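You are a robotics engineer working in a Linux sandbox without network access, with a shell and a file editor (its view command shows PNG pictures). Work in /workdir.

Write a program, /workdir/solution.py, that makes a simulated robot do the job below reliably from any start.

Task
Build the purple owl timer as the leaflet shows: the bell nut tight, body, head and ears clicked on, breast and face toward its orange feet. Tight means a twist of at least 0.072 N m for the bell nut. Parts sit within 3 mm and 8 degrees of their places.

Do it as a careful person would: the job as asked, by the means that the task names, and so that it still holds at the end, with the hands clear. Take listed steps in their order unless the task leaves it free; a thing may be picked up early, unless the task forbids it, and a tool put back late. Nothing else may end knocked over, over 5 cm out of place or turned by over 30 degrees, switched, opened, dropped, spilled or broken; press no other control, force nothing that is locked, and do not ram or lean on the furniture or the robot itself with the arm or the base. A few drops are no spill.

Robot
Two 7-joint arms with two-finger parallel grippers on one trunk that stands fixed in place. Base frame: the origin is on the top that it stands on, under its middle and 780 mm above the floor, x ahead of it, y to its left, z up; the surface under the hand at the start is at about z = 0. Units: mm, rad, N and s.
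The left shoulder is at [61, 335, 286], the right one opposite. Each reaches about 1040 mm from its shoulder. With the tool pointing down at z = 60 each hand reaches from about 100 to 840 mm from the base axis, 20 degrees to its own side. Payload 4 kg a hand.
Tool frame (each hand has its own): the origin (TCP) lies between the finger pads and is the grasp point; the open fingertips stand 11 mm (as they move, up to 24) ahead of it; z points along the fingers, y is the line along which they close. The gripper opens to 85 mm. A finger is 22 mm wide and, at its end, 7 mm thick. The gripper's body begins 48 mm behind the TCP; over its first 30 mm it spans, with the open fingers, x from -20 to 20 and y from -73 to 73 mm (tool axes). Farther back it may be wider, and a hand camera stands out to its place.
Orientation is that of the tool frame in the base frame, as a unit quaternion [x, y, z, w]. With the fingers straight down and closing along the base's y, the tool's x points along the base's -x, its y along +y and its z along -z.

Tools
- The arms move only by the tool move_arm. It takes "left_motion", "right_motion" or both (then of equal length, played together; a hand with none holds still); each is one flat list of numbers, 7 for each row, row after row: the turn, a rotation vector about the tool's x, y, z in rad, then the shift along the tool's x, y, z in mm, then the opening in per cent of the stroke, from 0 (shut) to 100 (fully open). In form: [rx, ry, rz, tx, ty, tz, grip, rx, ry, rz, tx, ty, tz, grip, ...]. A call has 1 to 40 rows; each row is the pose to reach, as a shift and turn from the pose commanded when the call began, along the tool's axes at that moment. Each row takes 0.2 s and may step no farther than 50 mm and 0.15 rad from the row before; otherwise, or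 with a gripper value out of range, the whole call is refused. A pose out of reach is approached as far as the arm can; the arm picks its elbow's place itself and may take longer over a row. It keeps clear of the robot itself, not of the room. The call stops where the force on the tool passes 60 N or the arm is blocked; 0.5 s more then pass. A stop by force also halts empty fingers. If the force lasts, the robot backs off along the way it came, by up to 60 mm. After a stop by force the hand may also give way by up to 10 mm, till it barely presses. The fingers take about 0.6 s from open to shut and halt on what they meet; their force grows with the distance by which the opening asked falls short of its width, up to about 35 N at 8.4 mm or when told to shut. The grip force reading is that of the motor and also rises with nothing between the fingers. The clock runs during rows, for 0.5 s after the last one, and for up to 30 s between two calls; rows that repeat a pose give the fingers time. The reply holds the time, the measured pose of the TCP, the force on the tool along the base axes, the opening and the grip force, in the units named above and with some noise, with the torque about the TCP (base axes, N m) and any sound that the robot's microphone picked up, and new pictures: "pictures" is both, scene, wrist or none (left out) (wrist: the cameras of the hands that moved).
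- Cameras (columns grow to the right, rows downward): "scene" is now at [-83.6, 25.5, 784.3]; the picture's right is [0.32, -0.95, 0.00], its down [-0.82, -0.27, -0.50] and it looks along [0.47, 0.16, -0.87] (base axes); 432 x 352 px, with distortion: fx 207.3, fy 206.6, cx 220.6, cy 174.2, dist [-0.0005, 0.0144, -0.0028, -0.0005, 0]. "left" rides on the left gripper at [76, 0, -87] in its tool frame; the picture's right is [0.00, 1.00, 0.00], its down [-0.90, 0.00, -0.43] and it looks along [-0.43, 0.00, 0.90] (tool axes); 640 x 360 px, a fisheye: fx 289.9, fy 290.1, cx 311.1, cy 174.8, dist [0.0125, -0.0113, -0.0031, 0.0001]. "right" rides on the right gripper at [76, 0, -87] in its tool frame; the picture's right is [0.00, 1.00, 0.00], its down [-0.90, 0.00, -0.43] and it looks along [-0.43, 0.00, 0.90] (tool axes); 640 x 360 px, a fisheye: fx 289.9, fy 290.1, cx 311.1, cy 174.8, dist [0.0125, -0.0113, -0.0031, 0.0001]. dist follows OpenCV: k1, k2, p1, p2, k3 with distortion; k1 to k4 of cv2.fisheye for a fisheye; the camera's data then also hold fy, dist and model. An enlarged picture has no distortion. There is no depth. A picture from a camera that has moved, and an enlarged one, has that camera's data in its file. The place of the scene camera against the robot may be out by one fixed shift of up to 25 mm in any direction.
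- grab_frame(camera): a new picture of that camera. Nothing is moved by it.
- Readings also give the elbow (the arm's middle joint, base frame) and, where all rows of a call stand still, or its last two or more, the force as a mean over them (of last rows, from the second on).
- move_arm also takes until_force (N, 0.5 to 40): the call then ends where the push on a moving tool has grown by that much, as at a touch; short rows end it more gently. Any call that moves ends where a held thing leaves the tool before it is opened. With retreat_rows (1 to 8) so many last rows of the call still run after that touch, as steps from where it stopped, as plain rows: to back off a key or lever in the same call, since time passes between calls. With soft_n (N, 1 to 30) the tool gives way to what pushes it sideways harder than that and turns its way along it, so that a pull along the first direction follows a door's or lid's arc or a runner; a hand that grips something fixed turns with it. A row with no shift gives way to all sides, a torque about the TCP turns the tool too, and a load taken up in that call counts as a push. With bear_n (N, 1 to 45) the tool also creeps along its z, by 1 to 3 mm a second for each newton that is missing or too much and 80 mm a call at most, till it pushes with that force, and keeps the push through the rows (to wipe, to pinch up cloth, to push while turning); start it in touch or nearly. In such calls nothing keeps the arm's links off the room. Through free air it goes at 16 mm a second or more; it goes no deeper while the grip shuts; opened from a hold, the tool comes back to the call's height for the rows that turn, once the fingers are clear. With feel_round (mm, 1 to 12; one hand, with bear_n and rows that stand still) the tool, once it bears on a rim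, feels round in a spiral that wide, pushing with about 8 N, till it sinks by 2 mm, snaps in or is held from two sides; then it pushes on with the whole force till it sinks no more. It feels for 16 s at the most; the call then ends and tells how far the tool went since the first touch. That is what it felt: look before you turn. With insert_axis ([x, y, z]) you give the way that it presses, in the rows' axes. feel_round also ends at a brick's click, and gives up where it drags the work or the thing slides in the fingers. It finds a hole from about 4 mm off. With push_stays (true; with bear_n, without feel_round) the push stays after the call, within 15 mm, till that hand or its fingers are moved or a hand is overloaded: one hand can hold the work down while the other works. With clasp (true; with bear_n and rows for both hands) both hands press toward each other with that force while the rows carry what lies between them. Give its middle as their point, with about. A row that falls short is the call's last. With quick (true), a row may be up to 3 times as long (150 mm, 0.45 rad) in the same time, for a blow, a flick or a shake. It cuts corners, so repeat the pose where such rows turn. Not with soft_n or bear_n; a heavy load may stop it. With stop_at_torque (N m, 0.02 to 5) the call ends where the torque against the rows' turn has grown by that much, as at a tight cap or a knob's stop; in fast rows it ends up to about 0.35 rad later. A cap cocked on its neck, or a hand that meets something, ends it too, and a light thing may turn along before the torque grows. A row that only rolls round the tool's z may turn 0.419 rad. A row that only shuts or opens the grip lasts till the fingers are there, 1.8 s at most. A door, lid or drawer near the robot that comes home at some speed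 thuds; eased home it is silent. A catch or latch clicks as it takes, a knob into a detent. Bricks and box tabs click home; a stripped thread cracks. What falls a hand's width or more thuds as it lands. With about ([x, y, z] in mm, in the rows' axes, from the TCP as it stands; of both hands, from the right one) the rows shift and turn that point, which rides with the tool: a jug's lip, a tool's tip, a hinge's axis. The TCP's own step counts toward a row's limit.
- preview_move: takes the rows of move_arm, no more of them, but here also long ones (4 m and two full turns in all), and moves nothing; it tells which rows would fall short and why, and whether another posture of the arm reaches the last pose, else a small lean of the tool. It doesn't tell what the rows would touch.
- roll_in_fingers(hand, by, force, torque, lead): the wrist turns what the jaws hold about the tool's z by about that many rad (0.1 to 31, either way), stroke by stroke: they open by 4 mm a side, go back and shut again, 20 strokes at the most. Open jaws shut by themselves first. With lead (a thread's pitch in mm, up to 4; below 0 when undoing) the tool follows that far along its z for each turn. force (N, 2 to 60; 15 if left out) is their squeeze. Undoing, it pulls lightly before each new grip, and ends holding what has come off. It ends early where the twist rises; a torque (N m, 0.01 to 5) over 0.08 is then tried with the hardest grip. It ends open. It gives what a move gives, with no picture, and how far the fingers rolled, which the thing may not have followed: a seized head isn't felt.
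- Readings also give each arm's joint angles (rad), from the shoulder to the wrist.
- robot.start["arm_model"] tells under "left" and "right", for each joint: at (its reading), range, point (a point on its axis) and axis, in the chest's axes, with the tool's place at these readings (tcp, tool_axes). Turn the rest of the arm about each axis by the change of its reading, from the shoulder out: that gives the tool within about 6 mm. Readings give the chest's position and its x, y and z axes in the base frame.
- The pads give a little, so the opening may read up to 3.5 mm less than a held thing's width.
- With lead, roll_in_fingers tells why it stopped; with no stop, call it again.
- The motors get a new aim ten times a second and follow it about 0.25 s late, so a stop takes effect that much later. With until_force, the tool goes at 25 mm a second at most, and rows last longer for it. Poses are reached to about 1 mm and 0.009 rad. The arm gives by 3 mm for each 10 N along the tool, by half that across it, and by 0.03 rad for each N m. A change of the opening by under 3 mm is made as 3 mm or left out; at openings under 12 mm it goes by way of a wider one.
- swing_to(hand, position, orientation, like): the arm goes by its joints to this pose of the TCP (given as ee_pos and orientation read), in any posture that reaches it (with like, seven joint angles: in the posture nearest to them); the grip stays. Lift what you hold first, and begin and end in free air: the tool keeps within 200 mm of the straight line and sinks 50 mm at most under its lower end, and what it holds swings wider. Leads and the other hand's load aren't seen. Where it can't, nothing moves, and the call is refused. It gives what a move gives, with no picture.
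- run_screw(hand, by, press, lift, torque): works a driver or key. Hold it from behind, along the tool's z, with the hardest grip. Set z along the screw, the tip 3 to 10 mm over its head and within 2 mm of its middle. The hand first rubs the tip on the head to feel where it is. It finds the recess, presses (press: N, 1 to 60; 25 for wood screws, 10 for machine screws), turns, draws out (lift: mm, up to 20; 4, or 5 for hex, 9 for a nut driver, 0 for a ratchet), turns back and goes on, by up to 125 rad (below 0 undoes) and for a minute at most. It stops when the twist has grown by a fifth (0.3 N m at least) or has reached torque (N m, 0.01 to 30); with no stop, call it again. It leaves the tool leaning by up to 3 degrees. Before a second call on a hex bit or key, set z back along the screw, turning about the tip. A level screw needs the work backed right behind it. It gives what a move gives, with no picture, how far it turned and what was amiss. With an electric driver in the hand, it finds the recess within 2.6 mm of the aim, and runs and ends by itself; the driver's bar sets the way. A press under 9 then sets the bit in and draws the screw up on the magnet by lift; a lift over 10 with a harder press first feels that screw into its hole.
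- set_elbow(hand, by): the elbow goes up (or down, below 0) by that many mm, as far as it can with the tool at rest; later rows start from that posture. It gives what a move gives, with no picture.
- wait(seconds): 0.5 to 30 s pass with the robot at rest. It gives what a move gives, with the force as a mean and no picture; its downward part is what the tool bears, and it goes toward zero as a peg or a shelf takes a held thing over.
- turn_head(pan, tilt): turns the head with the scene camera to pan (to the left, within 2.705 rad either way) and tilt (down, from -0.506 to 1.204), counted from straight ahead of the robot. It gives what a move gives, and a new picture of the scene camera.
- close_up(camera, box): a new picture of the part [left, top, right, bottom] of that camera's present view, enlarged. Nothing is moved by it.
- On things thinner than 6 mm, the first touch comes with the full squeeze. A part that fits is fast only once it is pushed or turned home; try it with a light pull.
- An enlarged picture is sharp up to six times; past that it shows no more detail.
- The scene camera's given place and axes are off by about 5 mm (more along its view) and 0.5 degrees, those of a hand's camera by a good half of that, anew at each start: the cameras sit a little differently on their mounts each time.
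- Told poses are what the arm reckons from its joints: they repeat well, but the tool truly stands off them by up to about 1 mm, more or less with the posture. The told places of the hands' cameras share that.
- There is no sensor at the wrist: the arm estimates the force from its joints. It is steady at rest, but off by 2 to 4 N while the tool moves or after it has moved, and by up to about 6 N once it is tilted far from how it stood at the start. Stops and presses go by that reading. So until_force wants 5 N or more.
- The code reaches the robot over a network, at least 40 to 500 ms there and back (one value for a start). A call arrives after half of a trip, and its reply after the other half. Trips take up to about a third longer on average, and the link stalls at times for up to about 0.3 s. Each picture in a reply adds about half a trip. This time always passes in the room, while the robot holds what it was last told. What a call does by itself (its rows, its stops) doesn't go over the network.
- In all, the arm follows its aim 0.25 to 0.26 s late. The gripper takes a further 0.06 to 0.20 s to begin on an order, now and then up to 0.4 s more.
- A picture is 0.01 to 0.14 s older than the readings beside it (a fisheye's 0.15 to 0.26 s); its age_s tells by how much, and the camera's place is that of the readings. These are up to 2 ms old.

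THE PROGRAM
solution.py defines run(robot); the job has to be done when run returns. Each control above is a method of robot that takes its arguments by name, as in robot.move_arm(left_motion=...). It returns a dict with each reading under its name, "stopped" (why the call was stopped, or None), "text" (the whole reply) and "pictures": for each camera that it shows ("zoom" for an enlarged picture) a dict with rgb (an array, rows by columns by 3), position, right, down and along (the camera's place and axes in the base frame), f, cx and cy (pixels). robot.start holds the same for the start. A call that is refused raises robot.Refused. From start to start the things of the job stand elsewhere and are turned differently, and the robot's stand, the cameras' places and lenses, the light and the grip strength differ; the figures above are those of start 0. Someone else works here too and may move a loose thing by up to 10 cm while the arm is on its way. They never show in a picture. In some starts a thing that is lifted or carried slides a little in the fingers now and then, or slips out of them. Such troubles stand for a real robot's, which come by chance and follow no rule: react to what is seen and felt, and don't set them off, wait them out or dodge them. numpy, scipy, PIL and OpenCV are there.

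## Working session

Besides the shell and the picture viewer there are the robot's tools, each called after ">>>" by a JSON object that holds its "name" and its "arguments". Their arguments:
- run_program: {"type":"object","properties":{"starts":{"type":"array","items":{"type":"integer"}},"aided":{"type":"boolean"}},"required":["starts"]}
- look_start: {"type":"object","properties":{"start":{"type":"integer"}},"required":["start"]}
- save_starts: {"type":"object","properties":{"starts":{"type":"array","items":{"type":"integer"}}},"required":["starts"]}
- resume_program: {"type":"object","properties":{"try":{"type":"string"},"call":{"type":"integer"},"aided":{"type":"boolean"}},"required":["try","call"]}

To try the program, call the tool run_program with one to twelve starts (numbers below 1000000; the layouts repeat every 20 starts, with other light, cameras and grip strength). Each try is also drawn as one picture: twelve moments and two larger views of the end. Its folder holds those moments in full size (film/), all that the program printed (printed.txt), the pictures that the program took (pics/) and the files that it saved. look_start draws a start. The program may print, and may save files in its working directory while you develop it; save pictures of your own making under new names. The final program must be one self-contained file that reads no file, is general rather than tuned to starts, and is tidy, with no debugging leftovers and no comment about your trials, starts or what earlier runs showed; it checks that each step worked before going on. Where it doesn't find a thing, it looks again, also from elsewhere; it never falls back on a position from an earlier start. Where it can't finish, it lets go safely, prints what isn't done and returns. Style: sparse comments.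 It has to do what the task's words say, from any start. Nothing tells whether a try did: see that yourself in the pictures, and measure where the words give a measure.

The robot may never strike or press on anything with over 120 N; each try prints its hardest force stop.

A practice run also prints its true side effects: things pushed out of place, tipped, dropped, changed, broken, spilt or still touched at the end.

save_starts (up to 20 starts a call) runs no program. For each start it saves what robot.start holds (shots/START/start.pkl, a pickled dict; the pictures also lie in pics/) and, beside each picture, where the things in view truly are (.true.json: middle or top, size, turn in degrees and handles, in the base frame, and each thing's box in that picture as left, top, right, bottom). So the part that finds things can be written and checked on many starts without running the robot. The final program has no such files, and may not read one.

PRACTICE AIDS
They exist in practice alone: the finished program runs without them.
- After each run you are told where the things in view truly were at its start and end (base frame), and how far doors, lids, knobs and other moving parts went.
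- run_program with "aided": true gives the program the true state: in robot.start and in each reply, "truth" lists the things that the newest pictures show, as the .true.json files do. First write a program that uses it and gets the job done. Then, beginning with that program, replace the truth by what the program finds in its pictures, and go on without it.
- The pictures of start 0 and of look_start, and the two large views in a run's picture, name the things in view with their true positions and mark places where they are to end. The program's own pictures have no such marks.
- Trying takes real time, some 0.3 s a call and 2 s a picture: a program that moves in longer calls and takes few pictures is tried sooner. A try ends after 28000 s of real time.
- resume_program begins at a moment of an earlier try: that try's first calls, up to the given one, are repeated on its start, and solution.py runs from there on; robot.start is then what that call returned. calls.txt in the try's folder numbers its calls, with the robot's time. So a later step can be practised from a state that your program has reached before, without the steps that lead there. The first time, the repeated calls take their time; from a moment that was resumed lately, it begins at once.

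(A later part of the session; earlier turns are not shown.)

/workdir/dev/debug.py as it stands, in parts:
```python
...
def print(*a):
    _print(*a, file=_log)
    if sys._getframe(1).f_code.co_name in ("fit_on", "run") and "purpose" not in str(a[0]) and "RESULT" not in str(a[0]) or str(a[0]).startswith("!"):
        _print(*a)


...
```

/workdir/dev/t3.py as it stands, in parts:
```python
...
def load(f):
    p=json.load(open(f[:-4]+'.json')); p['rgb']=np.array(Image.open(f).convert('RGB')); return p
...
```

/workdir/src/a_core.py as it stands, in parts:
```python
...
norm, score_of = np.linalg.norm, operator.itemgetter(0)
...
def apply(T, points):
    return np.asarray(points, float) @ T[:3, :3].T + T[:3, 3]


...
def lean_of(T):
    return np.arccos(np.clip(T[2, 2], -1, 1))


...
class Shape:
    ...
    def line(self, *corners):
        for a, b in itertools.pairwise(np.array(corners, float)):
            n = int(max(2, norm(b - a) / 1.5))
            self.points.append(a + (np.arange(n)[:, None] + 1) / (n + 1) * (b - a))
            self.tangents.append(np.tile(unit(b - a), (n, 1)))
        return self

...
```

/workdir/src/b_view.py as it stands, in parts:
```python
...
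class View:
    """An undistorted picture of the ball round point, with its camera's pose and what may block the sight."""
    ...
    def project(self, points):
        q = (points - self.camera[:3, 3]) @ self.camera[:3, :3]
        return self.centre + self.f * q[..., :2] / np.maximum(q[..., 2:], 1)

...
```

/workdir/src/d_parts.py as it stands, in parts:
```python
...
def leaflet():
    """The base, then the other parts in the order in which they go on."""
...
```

```bash
cd /workdir && cat dev/load.py dev/ed.py; for d in runs/021_*; do echo $d $(tail -1 $d/calls.txt | cut -c1-100) $(ls $d/insp*.pkl | wc -l); done; for d in runs/020_*; do echo $d $(tail -1 $d/calls.txt | cut -c1-100) $(ls $d/insp*.pkl 2>/dev/null | wc -l); done
cat > dev/index.py <<'EOF'
import glob, pickle, numpy as np
exec(open("/workdir/dev/load.py").read())
NAMES = {"base": "timer base", "bridge": "gear bridge", "bell": "timer bell", "body": "owl body", "head": "owl head", "wing": "owl wing", "ear": "ear tuft"}
parts = leaflet()
rows, seen = [], set()
for f in sorted(glob.glob("/workdir/runs/02*/insp*.pkl"), key=lambda f: (f.split("/")[-2], int(f.split("insp")[-1][:-4]))):
    d = pickle.load(open(f, "rb"))
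    part = parts[d["index"]]
    point = d["views"][0][4]
    ts = [t for t in d["truth"] if t["name"] == NAMES.get(part.name, part.name)]
    t = min(ts, key=lambda t: norm(np.array(t["centre"]) - point)) if ts else None
    there = t is not None and norm((np.array(t["centre"]) - point)[:2]) < 25
    key = (f.split("/")[-2], part.name, there, tuple(np.round(np.array(t["centre"]) / 3)) if there else tuple(np.round(point[:2] / 15)))
    if key in seen: continue
    seen.add(key)
    s, T = d["result"]
    rows.append(f)
    print(f[14:], part.name, "THERE" if there else "no", (t["centre"], t["tilt"]) if there else "", f"{s:.2f}", apply(T, part.middle).round(1), round(np.degrees(lean_of(T))))
open("/workdir/dev/cases.txt", "w").write("\n".join(rows))
EOF
python dev/index.py > /tmp/index.txt; wc -l /tmp/index.txt; grep THERE /tmp/index.txt
```

```text
import pickle,glob,time,sys,re,os
exec(''.join(open(f).read() for f in sorted(glob.glob('/workdir/src/[a-f]_*.py'))))
np.set_printoptions(precision=2, suppress=True, linewidth=170)
NAMES = {"base": "timer base", "bridge": "gear bridge", "bell": "timer bell", "body": "owl body", "head": "owl head", "wing": "owl wing", "ear": "ear tuft"}
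def inspections(run):
    """(call, name, log line, saved state) of each inspect"""
    for f in sorted(glob.glob(run+'/insp*.pkl')):
        yield f,pickle.load(open(f,'rb'))
def zooms(run):
    cams=sorted(glob.glob(run+'/cam*.pkl')); pics=sorted(glob.glob(run+'/pics/*_zoom.png'))
    return {int(c[-7:-4]):(c,p) for c,p in zip(cams,pics)}
def sub(p, *pairs):
    p='/workdir/'+p
    s=open(p).read()
    for a,b in pairs:
        assert s.count(a)==1,(p,a,s.count(a))
        s=s.replace(a,b)
    open(p,'w').write(s)
def between(p, a, b, new):
    p='/workdir/'+p
    s=open(p).read()
    i=s.index(a); j=s.index(b,i) if b else len(s)
    open(p,'w').write(s[:i]+new+s[j:])
runs/021_start128 7269 18534.7 s preview_move 759
runs/021_start129 456 1019.2 s swing_to 17
runs/021_start130 6028 13472.8 s swing_to 539
runs/021_start131 1611 3482.8 s swing_to 101
runs/021_start132 1745 3849.9 s swing_to 117
runs/021_start133 2267 14224.3 s close_up 119
runs/020_start120 323 826.4 s swing_to 0
runs/020_start121 324 716.9 s swing_to 0
runs/020_start123 232 630.1 s swing_to 0
runs/020_start124 371 818.0 s swing_to 0
runs/020_start125 318 719.6 s swing_to 0
runs/020_start127 340 814.7 s swing_to 0
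437 /tmp/index.txt
021_start128/insp040.pkl base THERE ([389.0, 112.0, 66.0], 0) 0.65 [395.3 112.7  65.9] 0
021_start128/insp076.pkl white gear THERE ([377.0, 155.0, 43.0], 0) 0.58 [378.4 154.3  41.7] 1
021_start128/insp3812.pkl bell nut THERE ([356.0, 182.0, 42.0], 180) 0.42 [356.  183.3  40.6] 1
021_start128/insp3851.pkl bell nut THERE ([395.0, 112.0, 90.0], 174) 0.52 [394.6 112.8  88.7] 8
021_start128/insp3941.pkl bell nut THERE ([394.0, 113.0, 90.0], 174) 0.44 [394.6 113.6  89. ] 8
021_start128/insp4053.pkl bell nut THERE ([393.0, 112.0, 90.0], 173) 0.43 [393.7 113.2  89.4] 9
021_start128/insp4335.pkl bell nut THERE ([395.0, 113.0, 90.0], 174) 0.48 [395.4 113.8  89.4] 7
021_start128/insp4368.pkl body THERE ([425.0, 347.0, 66.0], 0) 0.71 [425.1 348.1  65.8] 0
021_start128/insp4409.pkl body THERE ([389.0, 305.0, 66.0], 0) 0.67 [388.9 305.3  65.6] 0
021_start128/insp4462.pkl wing THERE ([445.0, 60.0, 39.0], 90) 0.57 [444.5  61.   37.8] 88
021_start128/insp4479.pkl wing THERE ([316.0, 195.0, 39.0], 90) 0.53 [316.1 195.8  38. ] 92
021_start128/insp4528.pkl wing THERE ([381.0, 37.0, 59.0], 0) 0.66 [381.4  38.   56.1] 1
021_start128/insp4567.pkl wing THERE ([312.0, 69.0, 50.0], 68) 0.30 [327.3  69.2  81. ] 1
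021_start129/insp040.pkl base THERE ([339.0, 62.0, 66.0], 0) 0.64 [345.9  61.9  66.2] 0
021_start129/insp076.pkl white gear THERE ([300.0, 143.0, 43.0], 0) 0.61 [299.2 143.   42.5] 0
021_start129/insp123.pkl red gear THERE ([269.0, 202.0, 43.0], 0) 0.62 [268.6 202.2  42.2] 1
021_start129/insp226.pkl bridge THERE ([256.0, -16.0, 42.0], 0) 0.65 [244.8 -15.   41.9] 1
021_start129/insp291.pkl bell nut THERE ([258.0, 164.0, 42.0], 0) 0.49 [257.2 163.7  41.5] 0
021_start129/insp326.pkl body THERE ([375.0, 297.0, 66.0], 0) 0.64 [376. 297.  66.] 0
021_start129/insp424.pkl body THERE ([96.0, 82.0, 35.0], 109) 0.12 [105.3  85.1  67.2] 174
021_start130/insp040.pkl base THERE ([339.0, 62.0, 66.0], 0) 0.65 [345.8  62.3  64.9] 0
021_start130/insp076.pkl white gear THERE ([264.0, 187.0, 43.0], 0) 0.60 [265.3 186.1  40. ] 2
021_start130/insp099.pkl white gear THERE ([223.0, 220.0, 43.0], 0) 0.62 [224.9 219.6  40.5] 2
021_start130/insp159.pkl red gear THERE ([346.0, 72.0, 65.0], 0) 0.63 [348.   71.1  61.7] 175
021_start130/insp176.pkl red gear THERE ([355.0, 74.0, 65.0], 0) 0.65 [356.1  73.1  61.6] 177
021_start130/insp227.pkl red gear THERE ([354.0, 73.0, 65.0], 0) 0.69 [355.9  72.5  61.8] 178
021_start130/insp295.pkl red gear THERE ([241.0, 151.0, 65.0], 98) 0.27 [241.7 152.4  51.2] 83
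021_start130/insp402.pkl red gear THERE ([237.0, 166.0, 65.0], 98) 0.53 [236.9 166.8  63.3] 100
021_start130/insp428.pkl red gear THERE ([198.0, 243.0, 43.0], 98) 0.59 [199.6 242.1  40.2] 96
021_start130/insp461.pkl red gear THERE ([297.0, 51.0, 43.0], 0) 0.56 [298.1  50.4  40.2] 4
021_start130/insp572.pkl gold gear THERE ([215.0, 59.0, 43.0], 0) 0.60 [216.6  58.5  40.5] 0
021_start130/insp601.pkl gold gear THERE ([360.0, 44.0, 43.0], 0) 0.30 [348.4  21.   43.5] 104
021_start130/insp4449.pkl spring barrel THERE ([284.0, 53.0, 46.0], 20) 0.62 [284.6  52.4  43.5] 14
021_start130/insp4681.pkl bridge THERE ([349.0, 62.0, 48.0], 26) 0.17 [366.9  50.   69.3] 1
021_start130/insp4891.pkl bell THERE ([295.0, 140.0, 41.0], 0) 0.53 [296.8 139.6  38.4] 1
021_start130/insp5217.pkl bell nut THERE ([279.0, 279.0, 42.0], 0) 0.43 [279.4 278.7  40.9] 1
021_start130/insp5249.pkl bell nut THERE ([292.0, 187.0, 42.0], 0) 0.50 [293.7 186.6  39.7] 1
021_start130/insp5290.pkl bell nut THERE ([387.0, 40.0, 42.0], 180) 0.50 [388.7  39.3  39.2] 1
021_start130/insp5533.pkl body THERE ([227.0, 261.0, 71.0], 109) 0.66 [228.9 260.5  69.6] 109
021_start130/insp5552.pkl body THERE ([194.0, 204.0, 66.0], 0) 0.64 [195.8 204.4  65. ] 1
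021_start130/insp5589.pkl body THERE ([204.0, 200.0, 71.0], 109) 0.22 [202.5 192.6  51.7] 110
021_start130/insp5615.pkl body THERE ([195.0, 185.0, 71.0], 109) 0.20 [197.8 188.1  60.6] 178
021_start130/insp5716.pkl body THERE ([191.0, 202.0, 78.0], 21) 0.20 [192.7 198.5  74.4] 1
021_start131/insp040.pkl base THERE ([339.0, 62.0, 66.0], 0) 0.68 [345.3  62.1  65.7] 0
021_start131/insp076.pkl white gear THERE ([284.0, 163.0, 43.0], 0) 0.56 [284.  163.   42.3] 1
021_start131/insp135.pkl red gear THERE ([341.0, 72.0, 65.0], 0) 0.55 [341.1  71.5  64.6] 1
021_start131/insp202.pkl gold gear THERE ([260.0, 57.0, 43.0], 109) 0.36 [260.1  57.   42.3] 108
021_start131/insp285.pkl gold gear THERE ([265.0, 142.0, 43.0], 109) 0.52 [264.9 142.5  42.6] 113
021_start131/insp302.pkl gold gear THERE ([266.0, 140.0, 43.0], 109) 0.57 [266.  140.4  43.8] 114
021_start131/insp559.pkl gold gear THERE ([266.0, 139.0, 43.0], 109) 0.53 [265.6 139.3  42.6] 112
021_start131/insp624.pkl spring barrel THERE ([223.0, 21.0, 43.0], 0) 0.74 [223.5  21.3  42.4] 1
021_start131/insp671.pkl bridge THERE ([281.0, 16.0, 42.0], 0) 0.68 [270.9  15.3  41.7] 0
021_start131/insp745.pkl body THERE ([375.0, 297.0, 66.0], 0) 0.68 [375.2 297.   65.7] 0
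021_start131/insp786.pkl body THERE ([360.0, 251.0, 66.0], 0) 0.66 [359.6 250.9  65.7] 0
021_start131/insp838.pkl wing THERE ([358.0, -65.0, 59.0], 0) 0.67 [357.7 -64.7  57.7] 1
021_start131/insp885.pkl wing THERE ([346.0, -5.0, 59.0], 0) 0.65 [346.2  -4.6  58.1] 1
021_start131/insp1094.pkl head THERE ([376.0, 175.0, 58.0], 0) 0.56 [380.4 175.6  57.5] 0
021_start131/insp1173.pkl head THERE ([112.0, 143.0, 26.0], 94) 0.38 [112.2 146.2  23.4] 90
021_start131/insp1340.pkl head THERE ([337.0, 191.0, 62.0], 94) 0.53 [333.7 191.1  62.9] 94
021_start131/insp1459.pkl head THERE ([337.0, 194.0, 62.0], 94) 0.51 [333.8 193.8  63.3] 94
021_start131/insp1476.pkl head THERE ([338.0, 193.0, 62.0], 94) 0.53 [334.3 192.9  62.4] 94
021_start132/insp040.pkl base THERE ([389.0, 112.0, 66.0], 0) 0.67 [395.6 113.4  65.9] 0
021_start132/insp077.pkl white gear THERE ([326.0, 221.0, 43.0], 0) 0.57 [326.2 220.4  42.1] 3
021_start132/insp124.pkl red gear THERE ([371.0, 209.0, 43.0], 0) 0.55 [371.4 209.3  41.9] 4
021_start132/insp171.pkl gold gear THERE ([382.0, 25.0, 43.0], 109) 0.55 [382.7  25.2  43.1] 109
021_start132/insp193.pkl gold gear THERE ([313.0, 193.0, 43.0], 109) 0.37 [313.8 192.4  45.4] 98
021_start132/insp251.pkl gold gear THERE ([316.0, 191.0, 43.0], 109) 0.50 [316.2 192.5  43.1] 110
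021_start132/insp268.pkl gold gear THERE ([317.0, 192.0, 43.0], 109) 0.35 [317.3 191.9  45.6] 97
021_start132/insp585.pkl gold gear THERE ([316.0, 189.0, 43.0], 109) 0.28 [324.8 193.   33. ] 83
021_start132/insp855.pkl bridge THERE ([278.0, -3.0, 42.0], 0) 0.58 [268.   -1.1  41.5] 1
021_start132/insp942.pkl bell nut THERE ([368.0, 187.0, 42.0], 0) 0.50 [368.9 188.1  42. ] 0
021_start132/insp975.pkl body THERE ([425.0, 347.0, 66.0], 0) 0.68 [424.9 348.2  65.6] 0
021_start132/insp1007.pkl body THERE ([355.0, 228.0, 66.0], 0) 0.68 [355.1 229.8  65.7] 0
021_start132/insp1059.pkl wing THERE ([423.0, 40.0, 59.0], 0) 0.63 [423.7  41.8  57.5] 0
021_start132/insp1106.pkl wing THERE ([404.0, 4.0, 59.0], 0) 0.71 [404.6   5.9  57.3] 1
021_start132/insp1131.pkl head THERE ([429.0, 226.0, 58.0], 0) 0.55 [433.5 227.5  57.7] 0
021_start132/insp1210.pkl head THERE ([144.0, 208.0, 20.0], 163) 0.37 [140.8 209.1  21.3] 178
021_start132/insp1456.pkl head THERE ([391.0, 246.0, 58.0], 175) 0.50 [388.5 247.7  58.5] 176
021_start132/insp1479.pkl head THERE ([397.0, 246.0, 63.0], 99) 0.27 [399.7 248.4  66.1] 4
021_start132/insp1537.pkl head THERE ([390.0, 243.0, 62.0], 94) 0.44 [393.9 244.3  62.6] 95
021_start132/insp1554.pkl head THERE ([383.0, 256.0, 62.0], 94) 0.53 [387.2 256.7  62.1] 94
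021_start132/insp1571.pkl head THERE ([383.0, 243.0, 62.0], 94) 0.51 [387.3 244.3  62.5] 94
021_start132/insp1588.pkl head THERE ([382.0, 243.0, 62.0], 94) 0.51 [386.  244.9  61.7] 94
021_start132/insp1622.pkl head THERE ([383.0, 241.0, 62.0], 94) 0.53 [386.9 242.5  62.8] 94
021_start133/insp040.pkl base THERE ([339.0, 62.0, 66.0], 0) 0.65 [345.3  62.8  67.6] 0
021_start133/insp076.pkl white gear THERE ([305.0, 139.0, 43.0], 0) 0.54 [304.9 139.3  41.5] 3
021_start133/insp145.pkl red gear THERE ([181.0, 299.0, 43.0], 0) 0.14 [196.5 312.   88.6] 176
021_start133/insp710.pkl gold gear THERE ([312.0, -11.0, 43.0], 109) 0.48 [313.8 -10.1  44.6] 110
021_start133/insp731.pkl gold gear THERE ([283.0, 153.0, 43.0], 109) 0.53 [283.6 153.6  44.1] 109
021_start133/insp748.pkl gold gear THERE ([285.0, 152.0, 43.0], 109) 0.44 [284.9 153.   44.5] 108
021_start133/insp850.pkl gold gear THERE ([285.0, 151.0, 43.0], 109) 0.53 [285.2 152.1  43.6] 111
021_start133/insp1086.pkl spring barrel THERE ([241.0, 31.0, 43.0], 0) 0.67 [241.   31.8  43.3] 1
021_start133/insp1134.pkl bridge THERE ([239.0, -40.0, 42.0], 0) 0.64 [228.4 -38.4  42.8] 0
021_start133/insp1202.pkl bell nut THERE ([273.0, 77.0, 42.0], 180) 0.47 [272.5  76.9  40.8] 2
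021_start133/insp1242.pkl bell nut THERE ([344.0, 63.0, 91.0], 180) 0.13 [367.7  47.8  70.3] 88
021_start133/insp1464.pkl bell nut THERE ([343.0, 63.0, 91.0], 180) 0.50 [343.3  64.   92. ] 1
021_start133/insp1961.pkl body THERE ([375.0, 298.0, 66.0], 0) 0.65 [374.6 298.6  66.6] 0
021_start133/insp1993.pkl body THERE ([369.0, 277.0, 66.0], 0) 0.64 [368.7 277.6  66.7] 0
021_start133/insp2045.pkl wing THERE ([341.0, -46.0, 59.0], 0) 0.65 [340.7 -44.7  59.7] 1
021_start133/insp2099.pkl wing THERE ([233.0, 106.0, 59.0], 0) 0.61 [233.4 107.9  58.8] 1
021_start133/insp2161.pkl head THERE ([376.0, 177.0, 58.0], 0) 0.56 [380.1 177.6  58.4] 1
021_start133/insp2214.pkl ear THERE ([265.0, -7.0, 46.0], 0) 0.63 [265.   -5.4  35.2] 178
```

```bash
cd /workdir && cat > dev/flipped.py <<'EOF'
import glob, pickle, numpy as np
exec(open("/workdir/dev/load.py").read())
parts = leaflet(); seen = {}
for f in sorted(glob.glob("/workdir/runs/021*/insp*.pkl")):
    d = pickle.load(open(f, "rb"))
    for t in d["truth"]:
        if t["name"] in ("white gear", "red gear", "gold gear", "spring barrel", "gear bridge", "timer bell", "ear tuft") and t["tilt"] > 10:
            key = (f.split("/")[-2], t["name"], tuple(np.round(np.array(t["centre"]) / 6)), t["tilt"] // 5)
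            dist = norm((np.array(t["centre"]) - d["views"][0][4])[:2])
            if key not in seen or dist < seen[key][0]:
                seen[key] = (dist, f, t["centre"], t["tilt"])
for k, v in seen.items(): print(k[:2], v)
EOF
python dev/flipped.py; ls runs/021_start131/fit0*.jpg | head -12; grep -n "inspect" runs/021_start131/log.txt | head -5
```

```text
('021_start128', 'spring barrel') (np.float64(47.13513795436879), '/workdir/runs/021_start128/insp337.pkl', [315.0, 111.0, 43.0], 180)
('021_start128', 'spring barrel') (np.float64(37.165251188870485), '/workdir/runs/021_start128/insp4685.pkl', [315.0, 112.0, 43.0], 180)
('021_start130', 'red gear') (np.float64(0.7002258826280328), '/workdir/runs/021_start130/insp322.pkl', [241.0, 151.0, 65.0], 98)
('021_start130', 'red gear') (np.float64(16.106981151074432), '/workdir/runs/021_start130/insp402.pkl', [237.0, 166.0, 65.0], 98)
('021_start130', 'red gear') (np.float64(3.613550240991012), '/workdir/runs/021_start130/insp428.pkl', [198.0, 243.0, 43.0], 98)
('021_start130', 'spring barrel') (np.float64(0.49672586152679155), '/workdir/runs/021_start130/insp4449.pkl', [284.0, 53.0, 46.0], 20)
('021_start130', 'gear bridge') (np.float64(3.496368886898156), '/workdir/runs/021_start130/insp4681.pkl', [349.0, 62.0, 48.0], 26)
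('021_start130', 'gear bridge') (np.float64(44.37196209602396), '/workdir/runs/021_start130/insp5444.pkl', [352.0, 14.0, 48.0], 25)
('021_start131', 'gold gear') (np.float64(2.611821828090321), '/workdir/runs/021_start131/insp285.pkl', [265.0, 142.0, 43.0], 109)
('021_start131', 'gold gear') (np.float64(79.1747270977959), '/workdir/runs/021_start131/insp1572.pkl', [262.0, 155.0, 43.0], 109)
('021_start131', 'gold gear') (np.float64(0.551233174584638), '/workdir/runs/021_start131/insp202.pkl', [260.0, 57.0, 43.0], 109)
('021_start131', 'gold gear') (np.float64(4.387018681659669), '/workdir/runs/021_start131/insp389.pkl', [265.0, 140.0, 43.0], 109)
('021_start132', 'gold gear') (np.float64(0.6410498480297654), '/workdir/runs/021_start132/insp559.pkl', [315.0, 192.0, 43.0], 109)
('021_start132', 'gold gear') (np.float64(60.49640705723742), '/workdir/runs/021_start132/insp1382.pkl', [311.0, 217.0, 43.0], 109)
('021_start132', 'white gear') (np.float64(84.16078741557085), '/workdir/runs/021_start132/insp1518.pkl', [415.0, 165.0, 74.0], 63)
('021_start132', 'red gear') (np.float64(86.62345930043065), '/workdir/runs/021_start132/insp1518.pkl', [422.0, 164.0, 89.0], 63)
('021_start132', 'spring barrel') (np.float64(62.61267182802174), '/workdir/runs/021_start132/insp1518.pkl', [415.0, 187.0, 82.0], 63)
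('021_start132', 'gear bridge') (np.float64(72.86957327112042), '/workdir/runs/021_start132/insp1479.pkl', [404.0, 175.0, 83.0], 63)
('021_start132', 'timer bell') (np.float64(62.43757146697772), '/workdir/runs/021_start132/insp1479.pkl', [401.0, 185.0, 89.0], 63)
('021_start132', 'white gear') (np.float64(91.69449520319849), '/workdir/runs/021_start132/insp1554.pkl', [401.0, 156.0, 65.0], 75)
('021_start132', 'red gear') (np.float64(98.53142597966658), '/workdir/runs/021_start132/insp1554.pkl', [406.0, 150.0, 80.0], 75)
('021_start132', 'spring barrel') (np.float64(73.48955630856969), '/workdir/runs/021_start132/insp1554.pkl', [403.0, 175.0, 80.0], 75)
('021_start132', 'gear bridge') (np.float64(81.49836502969616), '/workdir/runs/021_start132/insp1554.pkl', [390.0, 165.0, 76.0], 75)
('021_start132', 'timer bell') (np.float64(72.83365546897014), '/workdir/runs/021_start132/insp1571.pkl', [382.0, 174.0, 82.0], 78)
('021_start132', 'white gear') (np.float64(88.8023243151557), '/workdir/runs/021_start132/insp1571.pkl', [398.0, 159.0, 63.0], 78)
('021_start132', 'red gear') (np.float64(95.57302573097134), '/workdir/runs/021_start132/insp1571.pkl', [403.0, 153.0, 77.0], 78)
('021_start132', 'spring barrel') (np.float64(71.0600049103127), '/workdir/runs/021_start132/insp1571.pkl', [398.0, 177.0, 79.0], 78)
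('021_start132', 'gear bridge') (np.float64(79.79902315691294), '/workdir/runs/021_start132/insp1571.pkl', [386.0, 167.0, 74.0], 78)
('021_start132', 'white gear') (np.float64(80.10720548810379), '/workdir/runs/021_start132/insp1741.pkl', [365.0, 168.0, 55.0], 99)
('021_start132', 'red gear') (np.float64(85.39904342105984), '/workdir/runs/021_start132/insp1741.pkl', [373.0, 161.0, 67.0], 99)
('021_start132', 'spring barrel') (np.float64(80.25453352791864), '/workdir/runs/021_start132/insp1741.pkl', [353.0, 172.0, 75.0], 99)
('021_start132', 'gear bridge') (np.float64(92.0984449439181), '/workdir/runs/021_start132/insp1741.pkl', [351.0, 160.0, 64.0], 99)
('021_start132', 'timer bell') (np.float64(95.81978121207369), '/workdir/runs/021_start132/insp1741.pkl', [344.0, 159.0, 73.0], 99)
('021_start132', 'gold gear') (np.float64(1.1917457051946316), '/workdir/runs/021_start132/insp171.pkl', [382.0, 25.0, 43.0], 109)
('021_start132', 'gold gear') (np.float64(0.34799439894856166), '/workdir/runs/021_start132/insp279.pkl', [317.0, 192.0, 43.0], 109)
('021_start133', 'gold gear') (np.float64(4.2745599101705345), '/workdir/runs/021_start133/insp1057.pkl', [284.0, 152.0, 43.0], 109)
('021_start133', 'gold gear') (np.float64(3.4906012511021687), '/workdir/runs/021_start133/insp782.pkl', [285.0, 153.0, 43.0], 109)
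('021_start133', 'gold gear') (np.float64(2.820686071085492), '/workdir/runs/021_start133/insp969.pkl', [284.0, 153.0, 43.0], 109)
('021_start133', 'gold gear') (np.float64(3.6131014851781846), '/workdir/runs/021_start133/insp710.pkl', [312.0, -11.0, 43.0], 109)
('021_start133', 'gold gear') (np.float64(3.939642198304419), '/workdir/runs/021_start133/insp748.pkl', [285.0, 152.0, 43.0], 109)
runs/021_start131/fit001.jpg
runs/021_start131/fit002.jpg
runs/021_start131/fit003.jpg
runs/021_start131/fit004.jpg
runs/021_start131/fit005.jpg
runs/021_start131/fit006.jpg
runs/021_start131/fit007.jpg
runs/021_start131/fit008.jpg
runs/021_start131/fit009.jpg
runs/021_start131/fit010.jpg
runs/021_start131/fit011.jpg
runs/021_start131/fit012.jpg
21:      fit002 inspect 0.68 [345.3  62.1  35.7] yaw 0.3 lean 0.0
22:[40] inspect base 0.68 [345.3  62.1  35.7] yaw 0.3 lean 0.0 TRUE c [339.0, 62.0, 66.0] foot 36.0 yaw 0 tilt 0 (2.6s)
65:      fit006 inspect 0.24 [346.  112.  104.3] yaw 21.2 lean 81.3
66:[67] inspect white gear 0.00 [315.6 120.9  66. ] yaw -19.4 lean 0.3 TRUE c [284.0, 163.0, 43.0] foot 36.0 yaw -14 tilt 0 (3.3s)
70:      fit008 inspect 0.56 [284.  163.2  35.8] yaw 0.0 lean 1.5
```

```bash
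cd /workdir && cat > dev/pair.py <<'EOF'
import sys, pickle, cv2, numpy as np
tiles = []
for f in sys.argv[2:]:
    d = pickle.load(open("/workdir/runs/" + f, "rb"))
    tiles.append(np.vstack([cv2.resize(cv2.imdecode(v[0]["rgb"], 1)[:, :, ::-1], (420, 420)) for v in d["views"]]))
cv2.imwrite(sys.argv[1], np.hstack(tiles))
EOF
python dev/pair.py /tmp/m.png 021_start131/insp040.pkl 021_start128/insp4685.pkl 021_start130/insp4681.pkl 021_start130/insp4449.pkl
```

```text
(no output)
```

View /tmp/m.png

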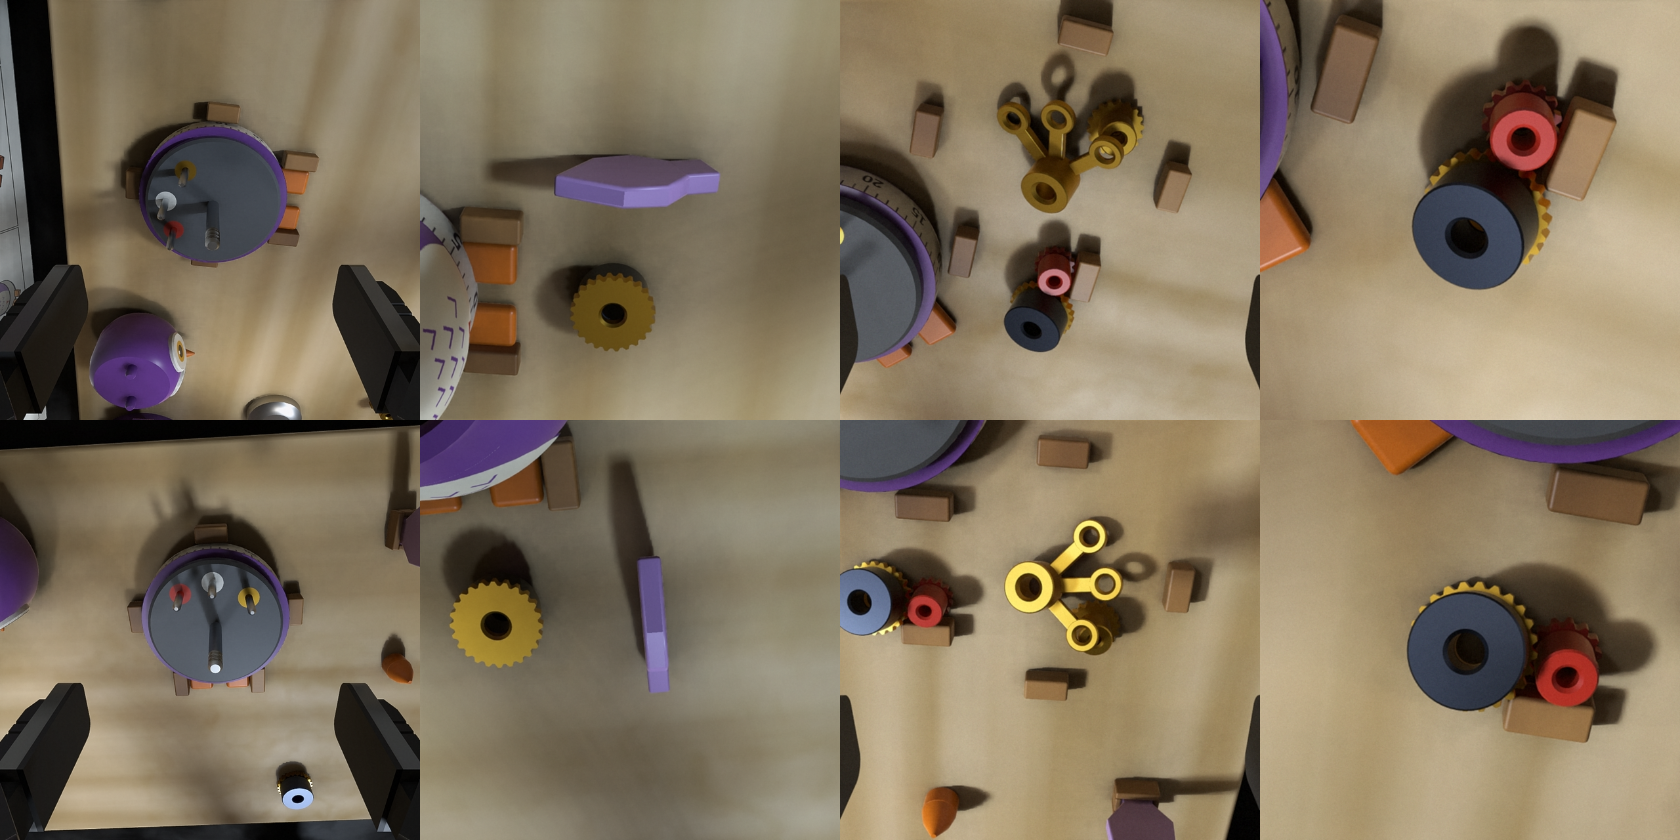

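```bash
cd /workdir && cat > dev/jig.py <<'EOF'
exec(open("/workdir/dev/load.py").read())
def views_of(d):
    return [View(dict(p, rgb=cv2.imdecode(p["rgb"], 1)), *rest) for p, *rest in d["views"]]
out = []
for run in ("021_start131", "021_start132"):
    d = pickle.load(open(f"/workdir/runs/{run}/insp040.pkl", "rb"))
    B = d["result"][1]
    row = []
    for v in views_of(d):
        g = np.mgrid[-70:70:0.25, -70:70:0.25].transpose(1, 2, 0)
        uv = v.project(apply(B, np.dstack([g, np.full(g.shape[:2], 10.0)]))).astype(np.float32)
        img = cv2.remap(v.rgb[:, :, ::-1].copy(), uv[..., 0], uv[..., 1], cv2.INTER_LINEAR)
        for k in range(0, 560, 40):
            cv2.line(img, (k, 0), (k, 8), (0, 255, 0)); cv2.line(img, (0, k), (8, k), (0, 255, 0))
        for x0, x1, y0, y1 in [(39, 47, -8, 8), (-8, 8, 39, 47), (-8, 8, -47, -39), (-52, -36, 19, 27), (-52, -36, -27, -19)]:
            cv2.rectangle(img, (int((y0 + 70) * 4), int((x0 + 70) * 4)), (int((y1 + 70) * 4), int((x1 + 70) * 4)), (0, 255, 0))
        row.append(img)
    out.append(np.hstack(row))
cv2.imwrite("/tmp/m.png", np.vstack(out))
EOF
python dev/jig.py
```

```text
(no output)
```

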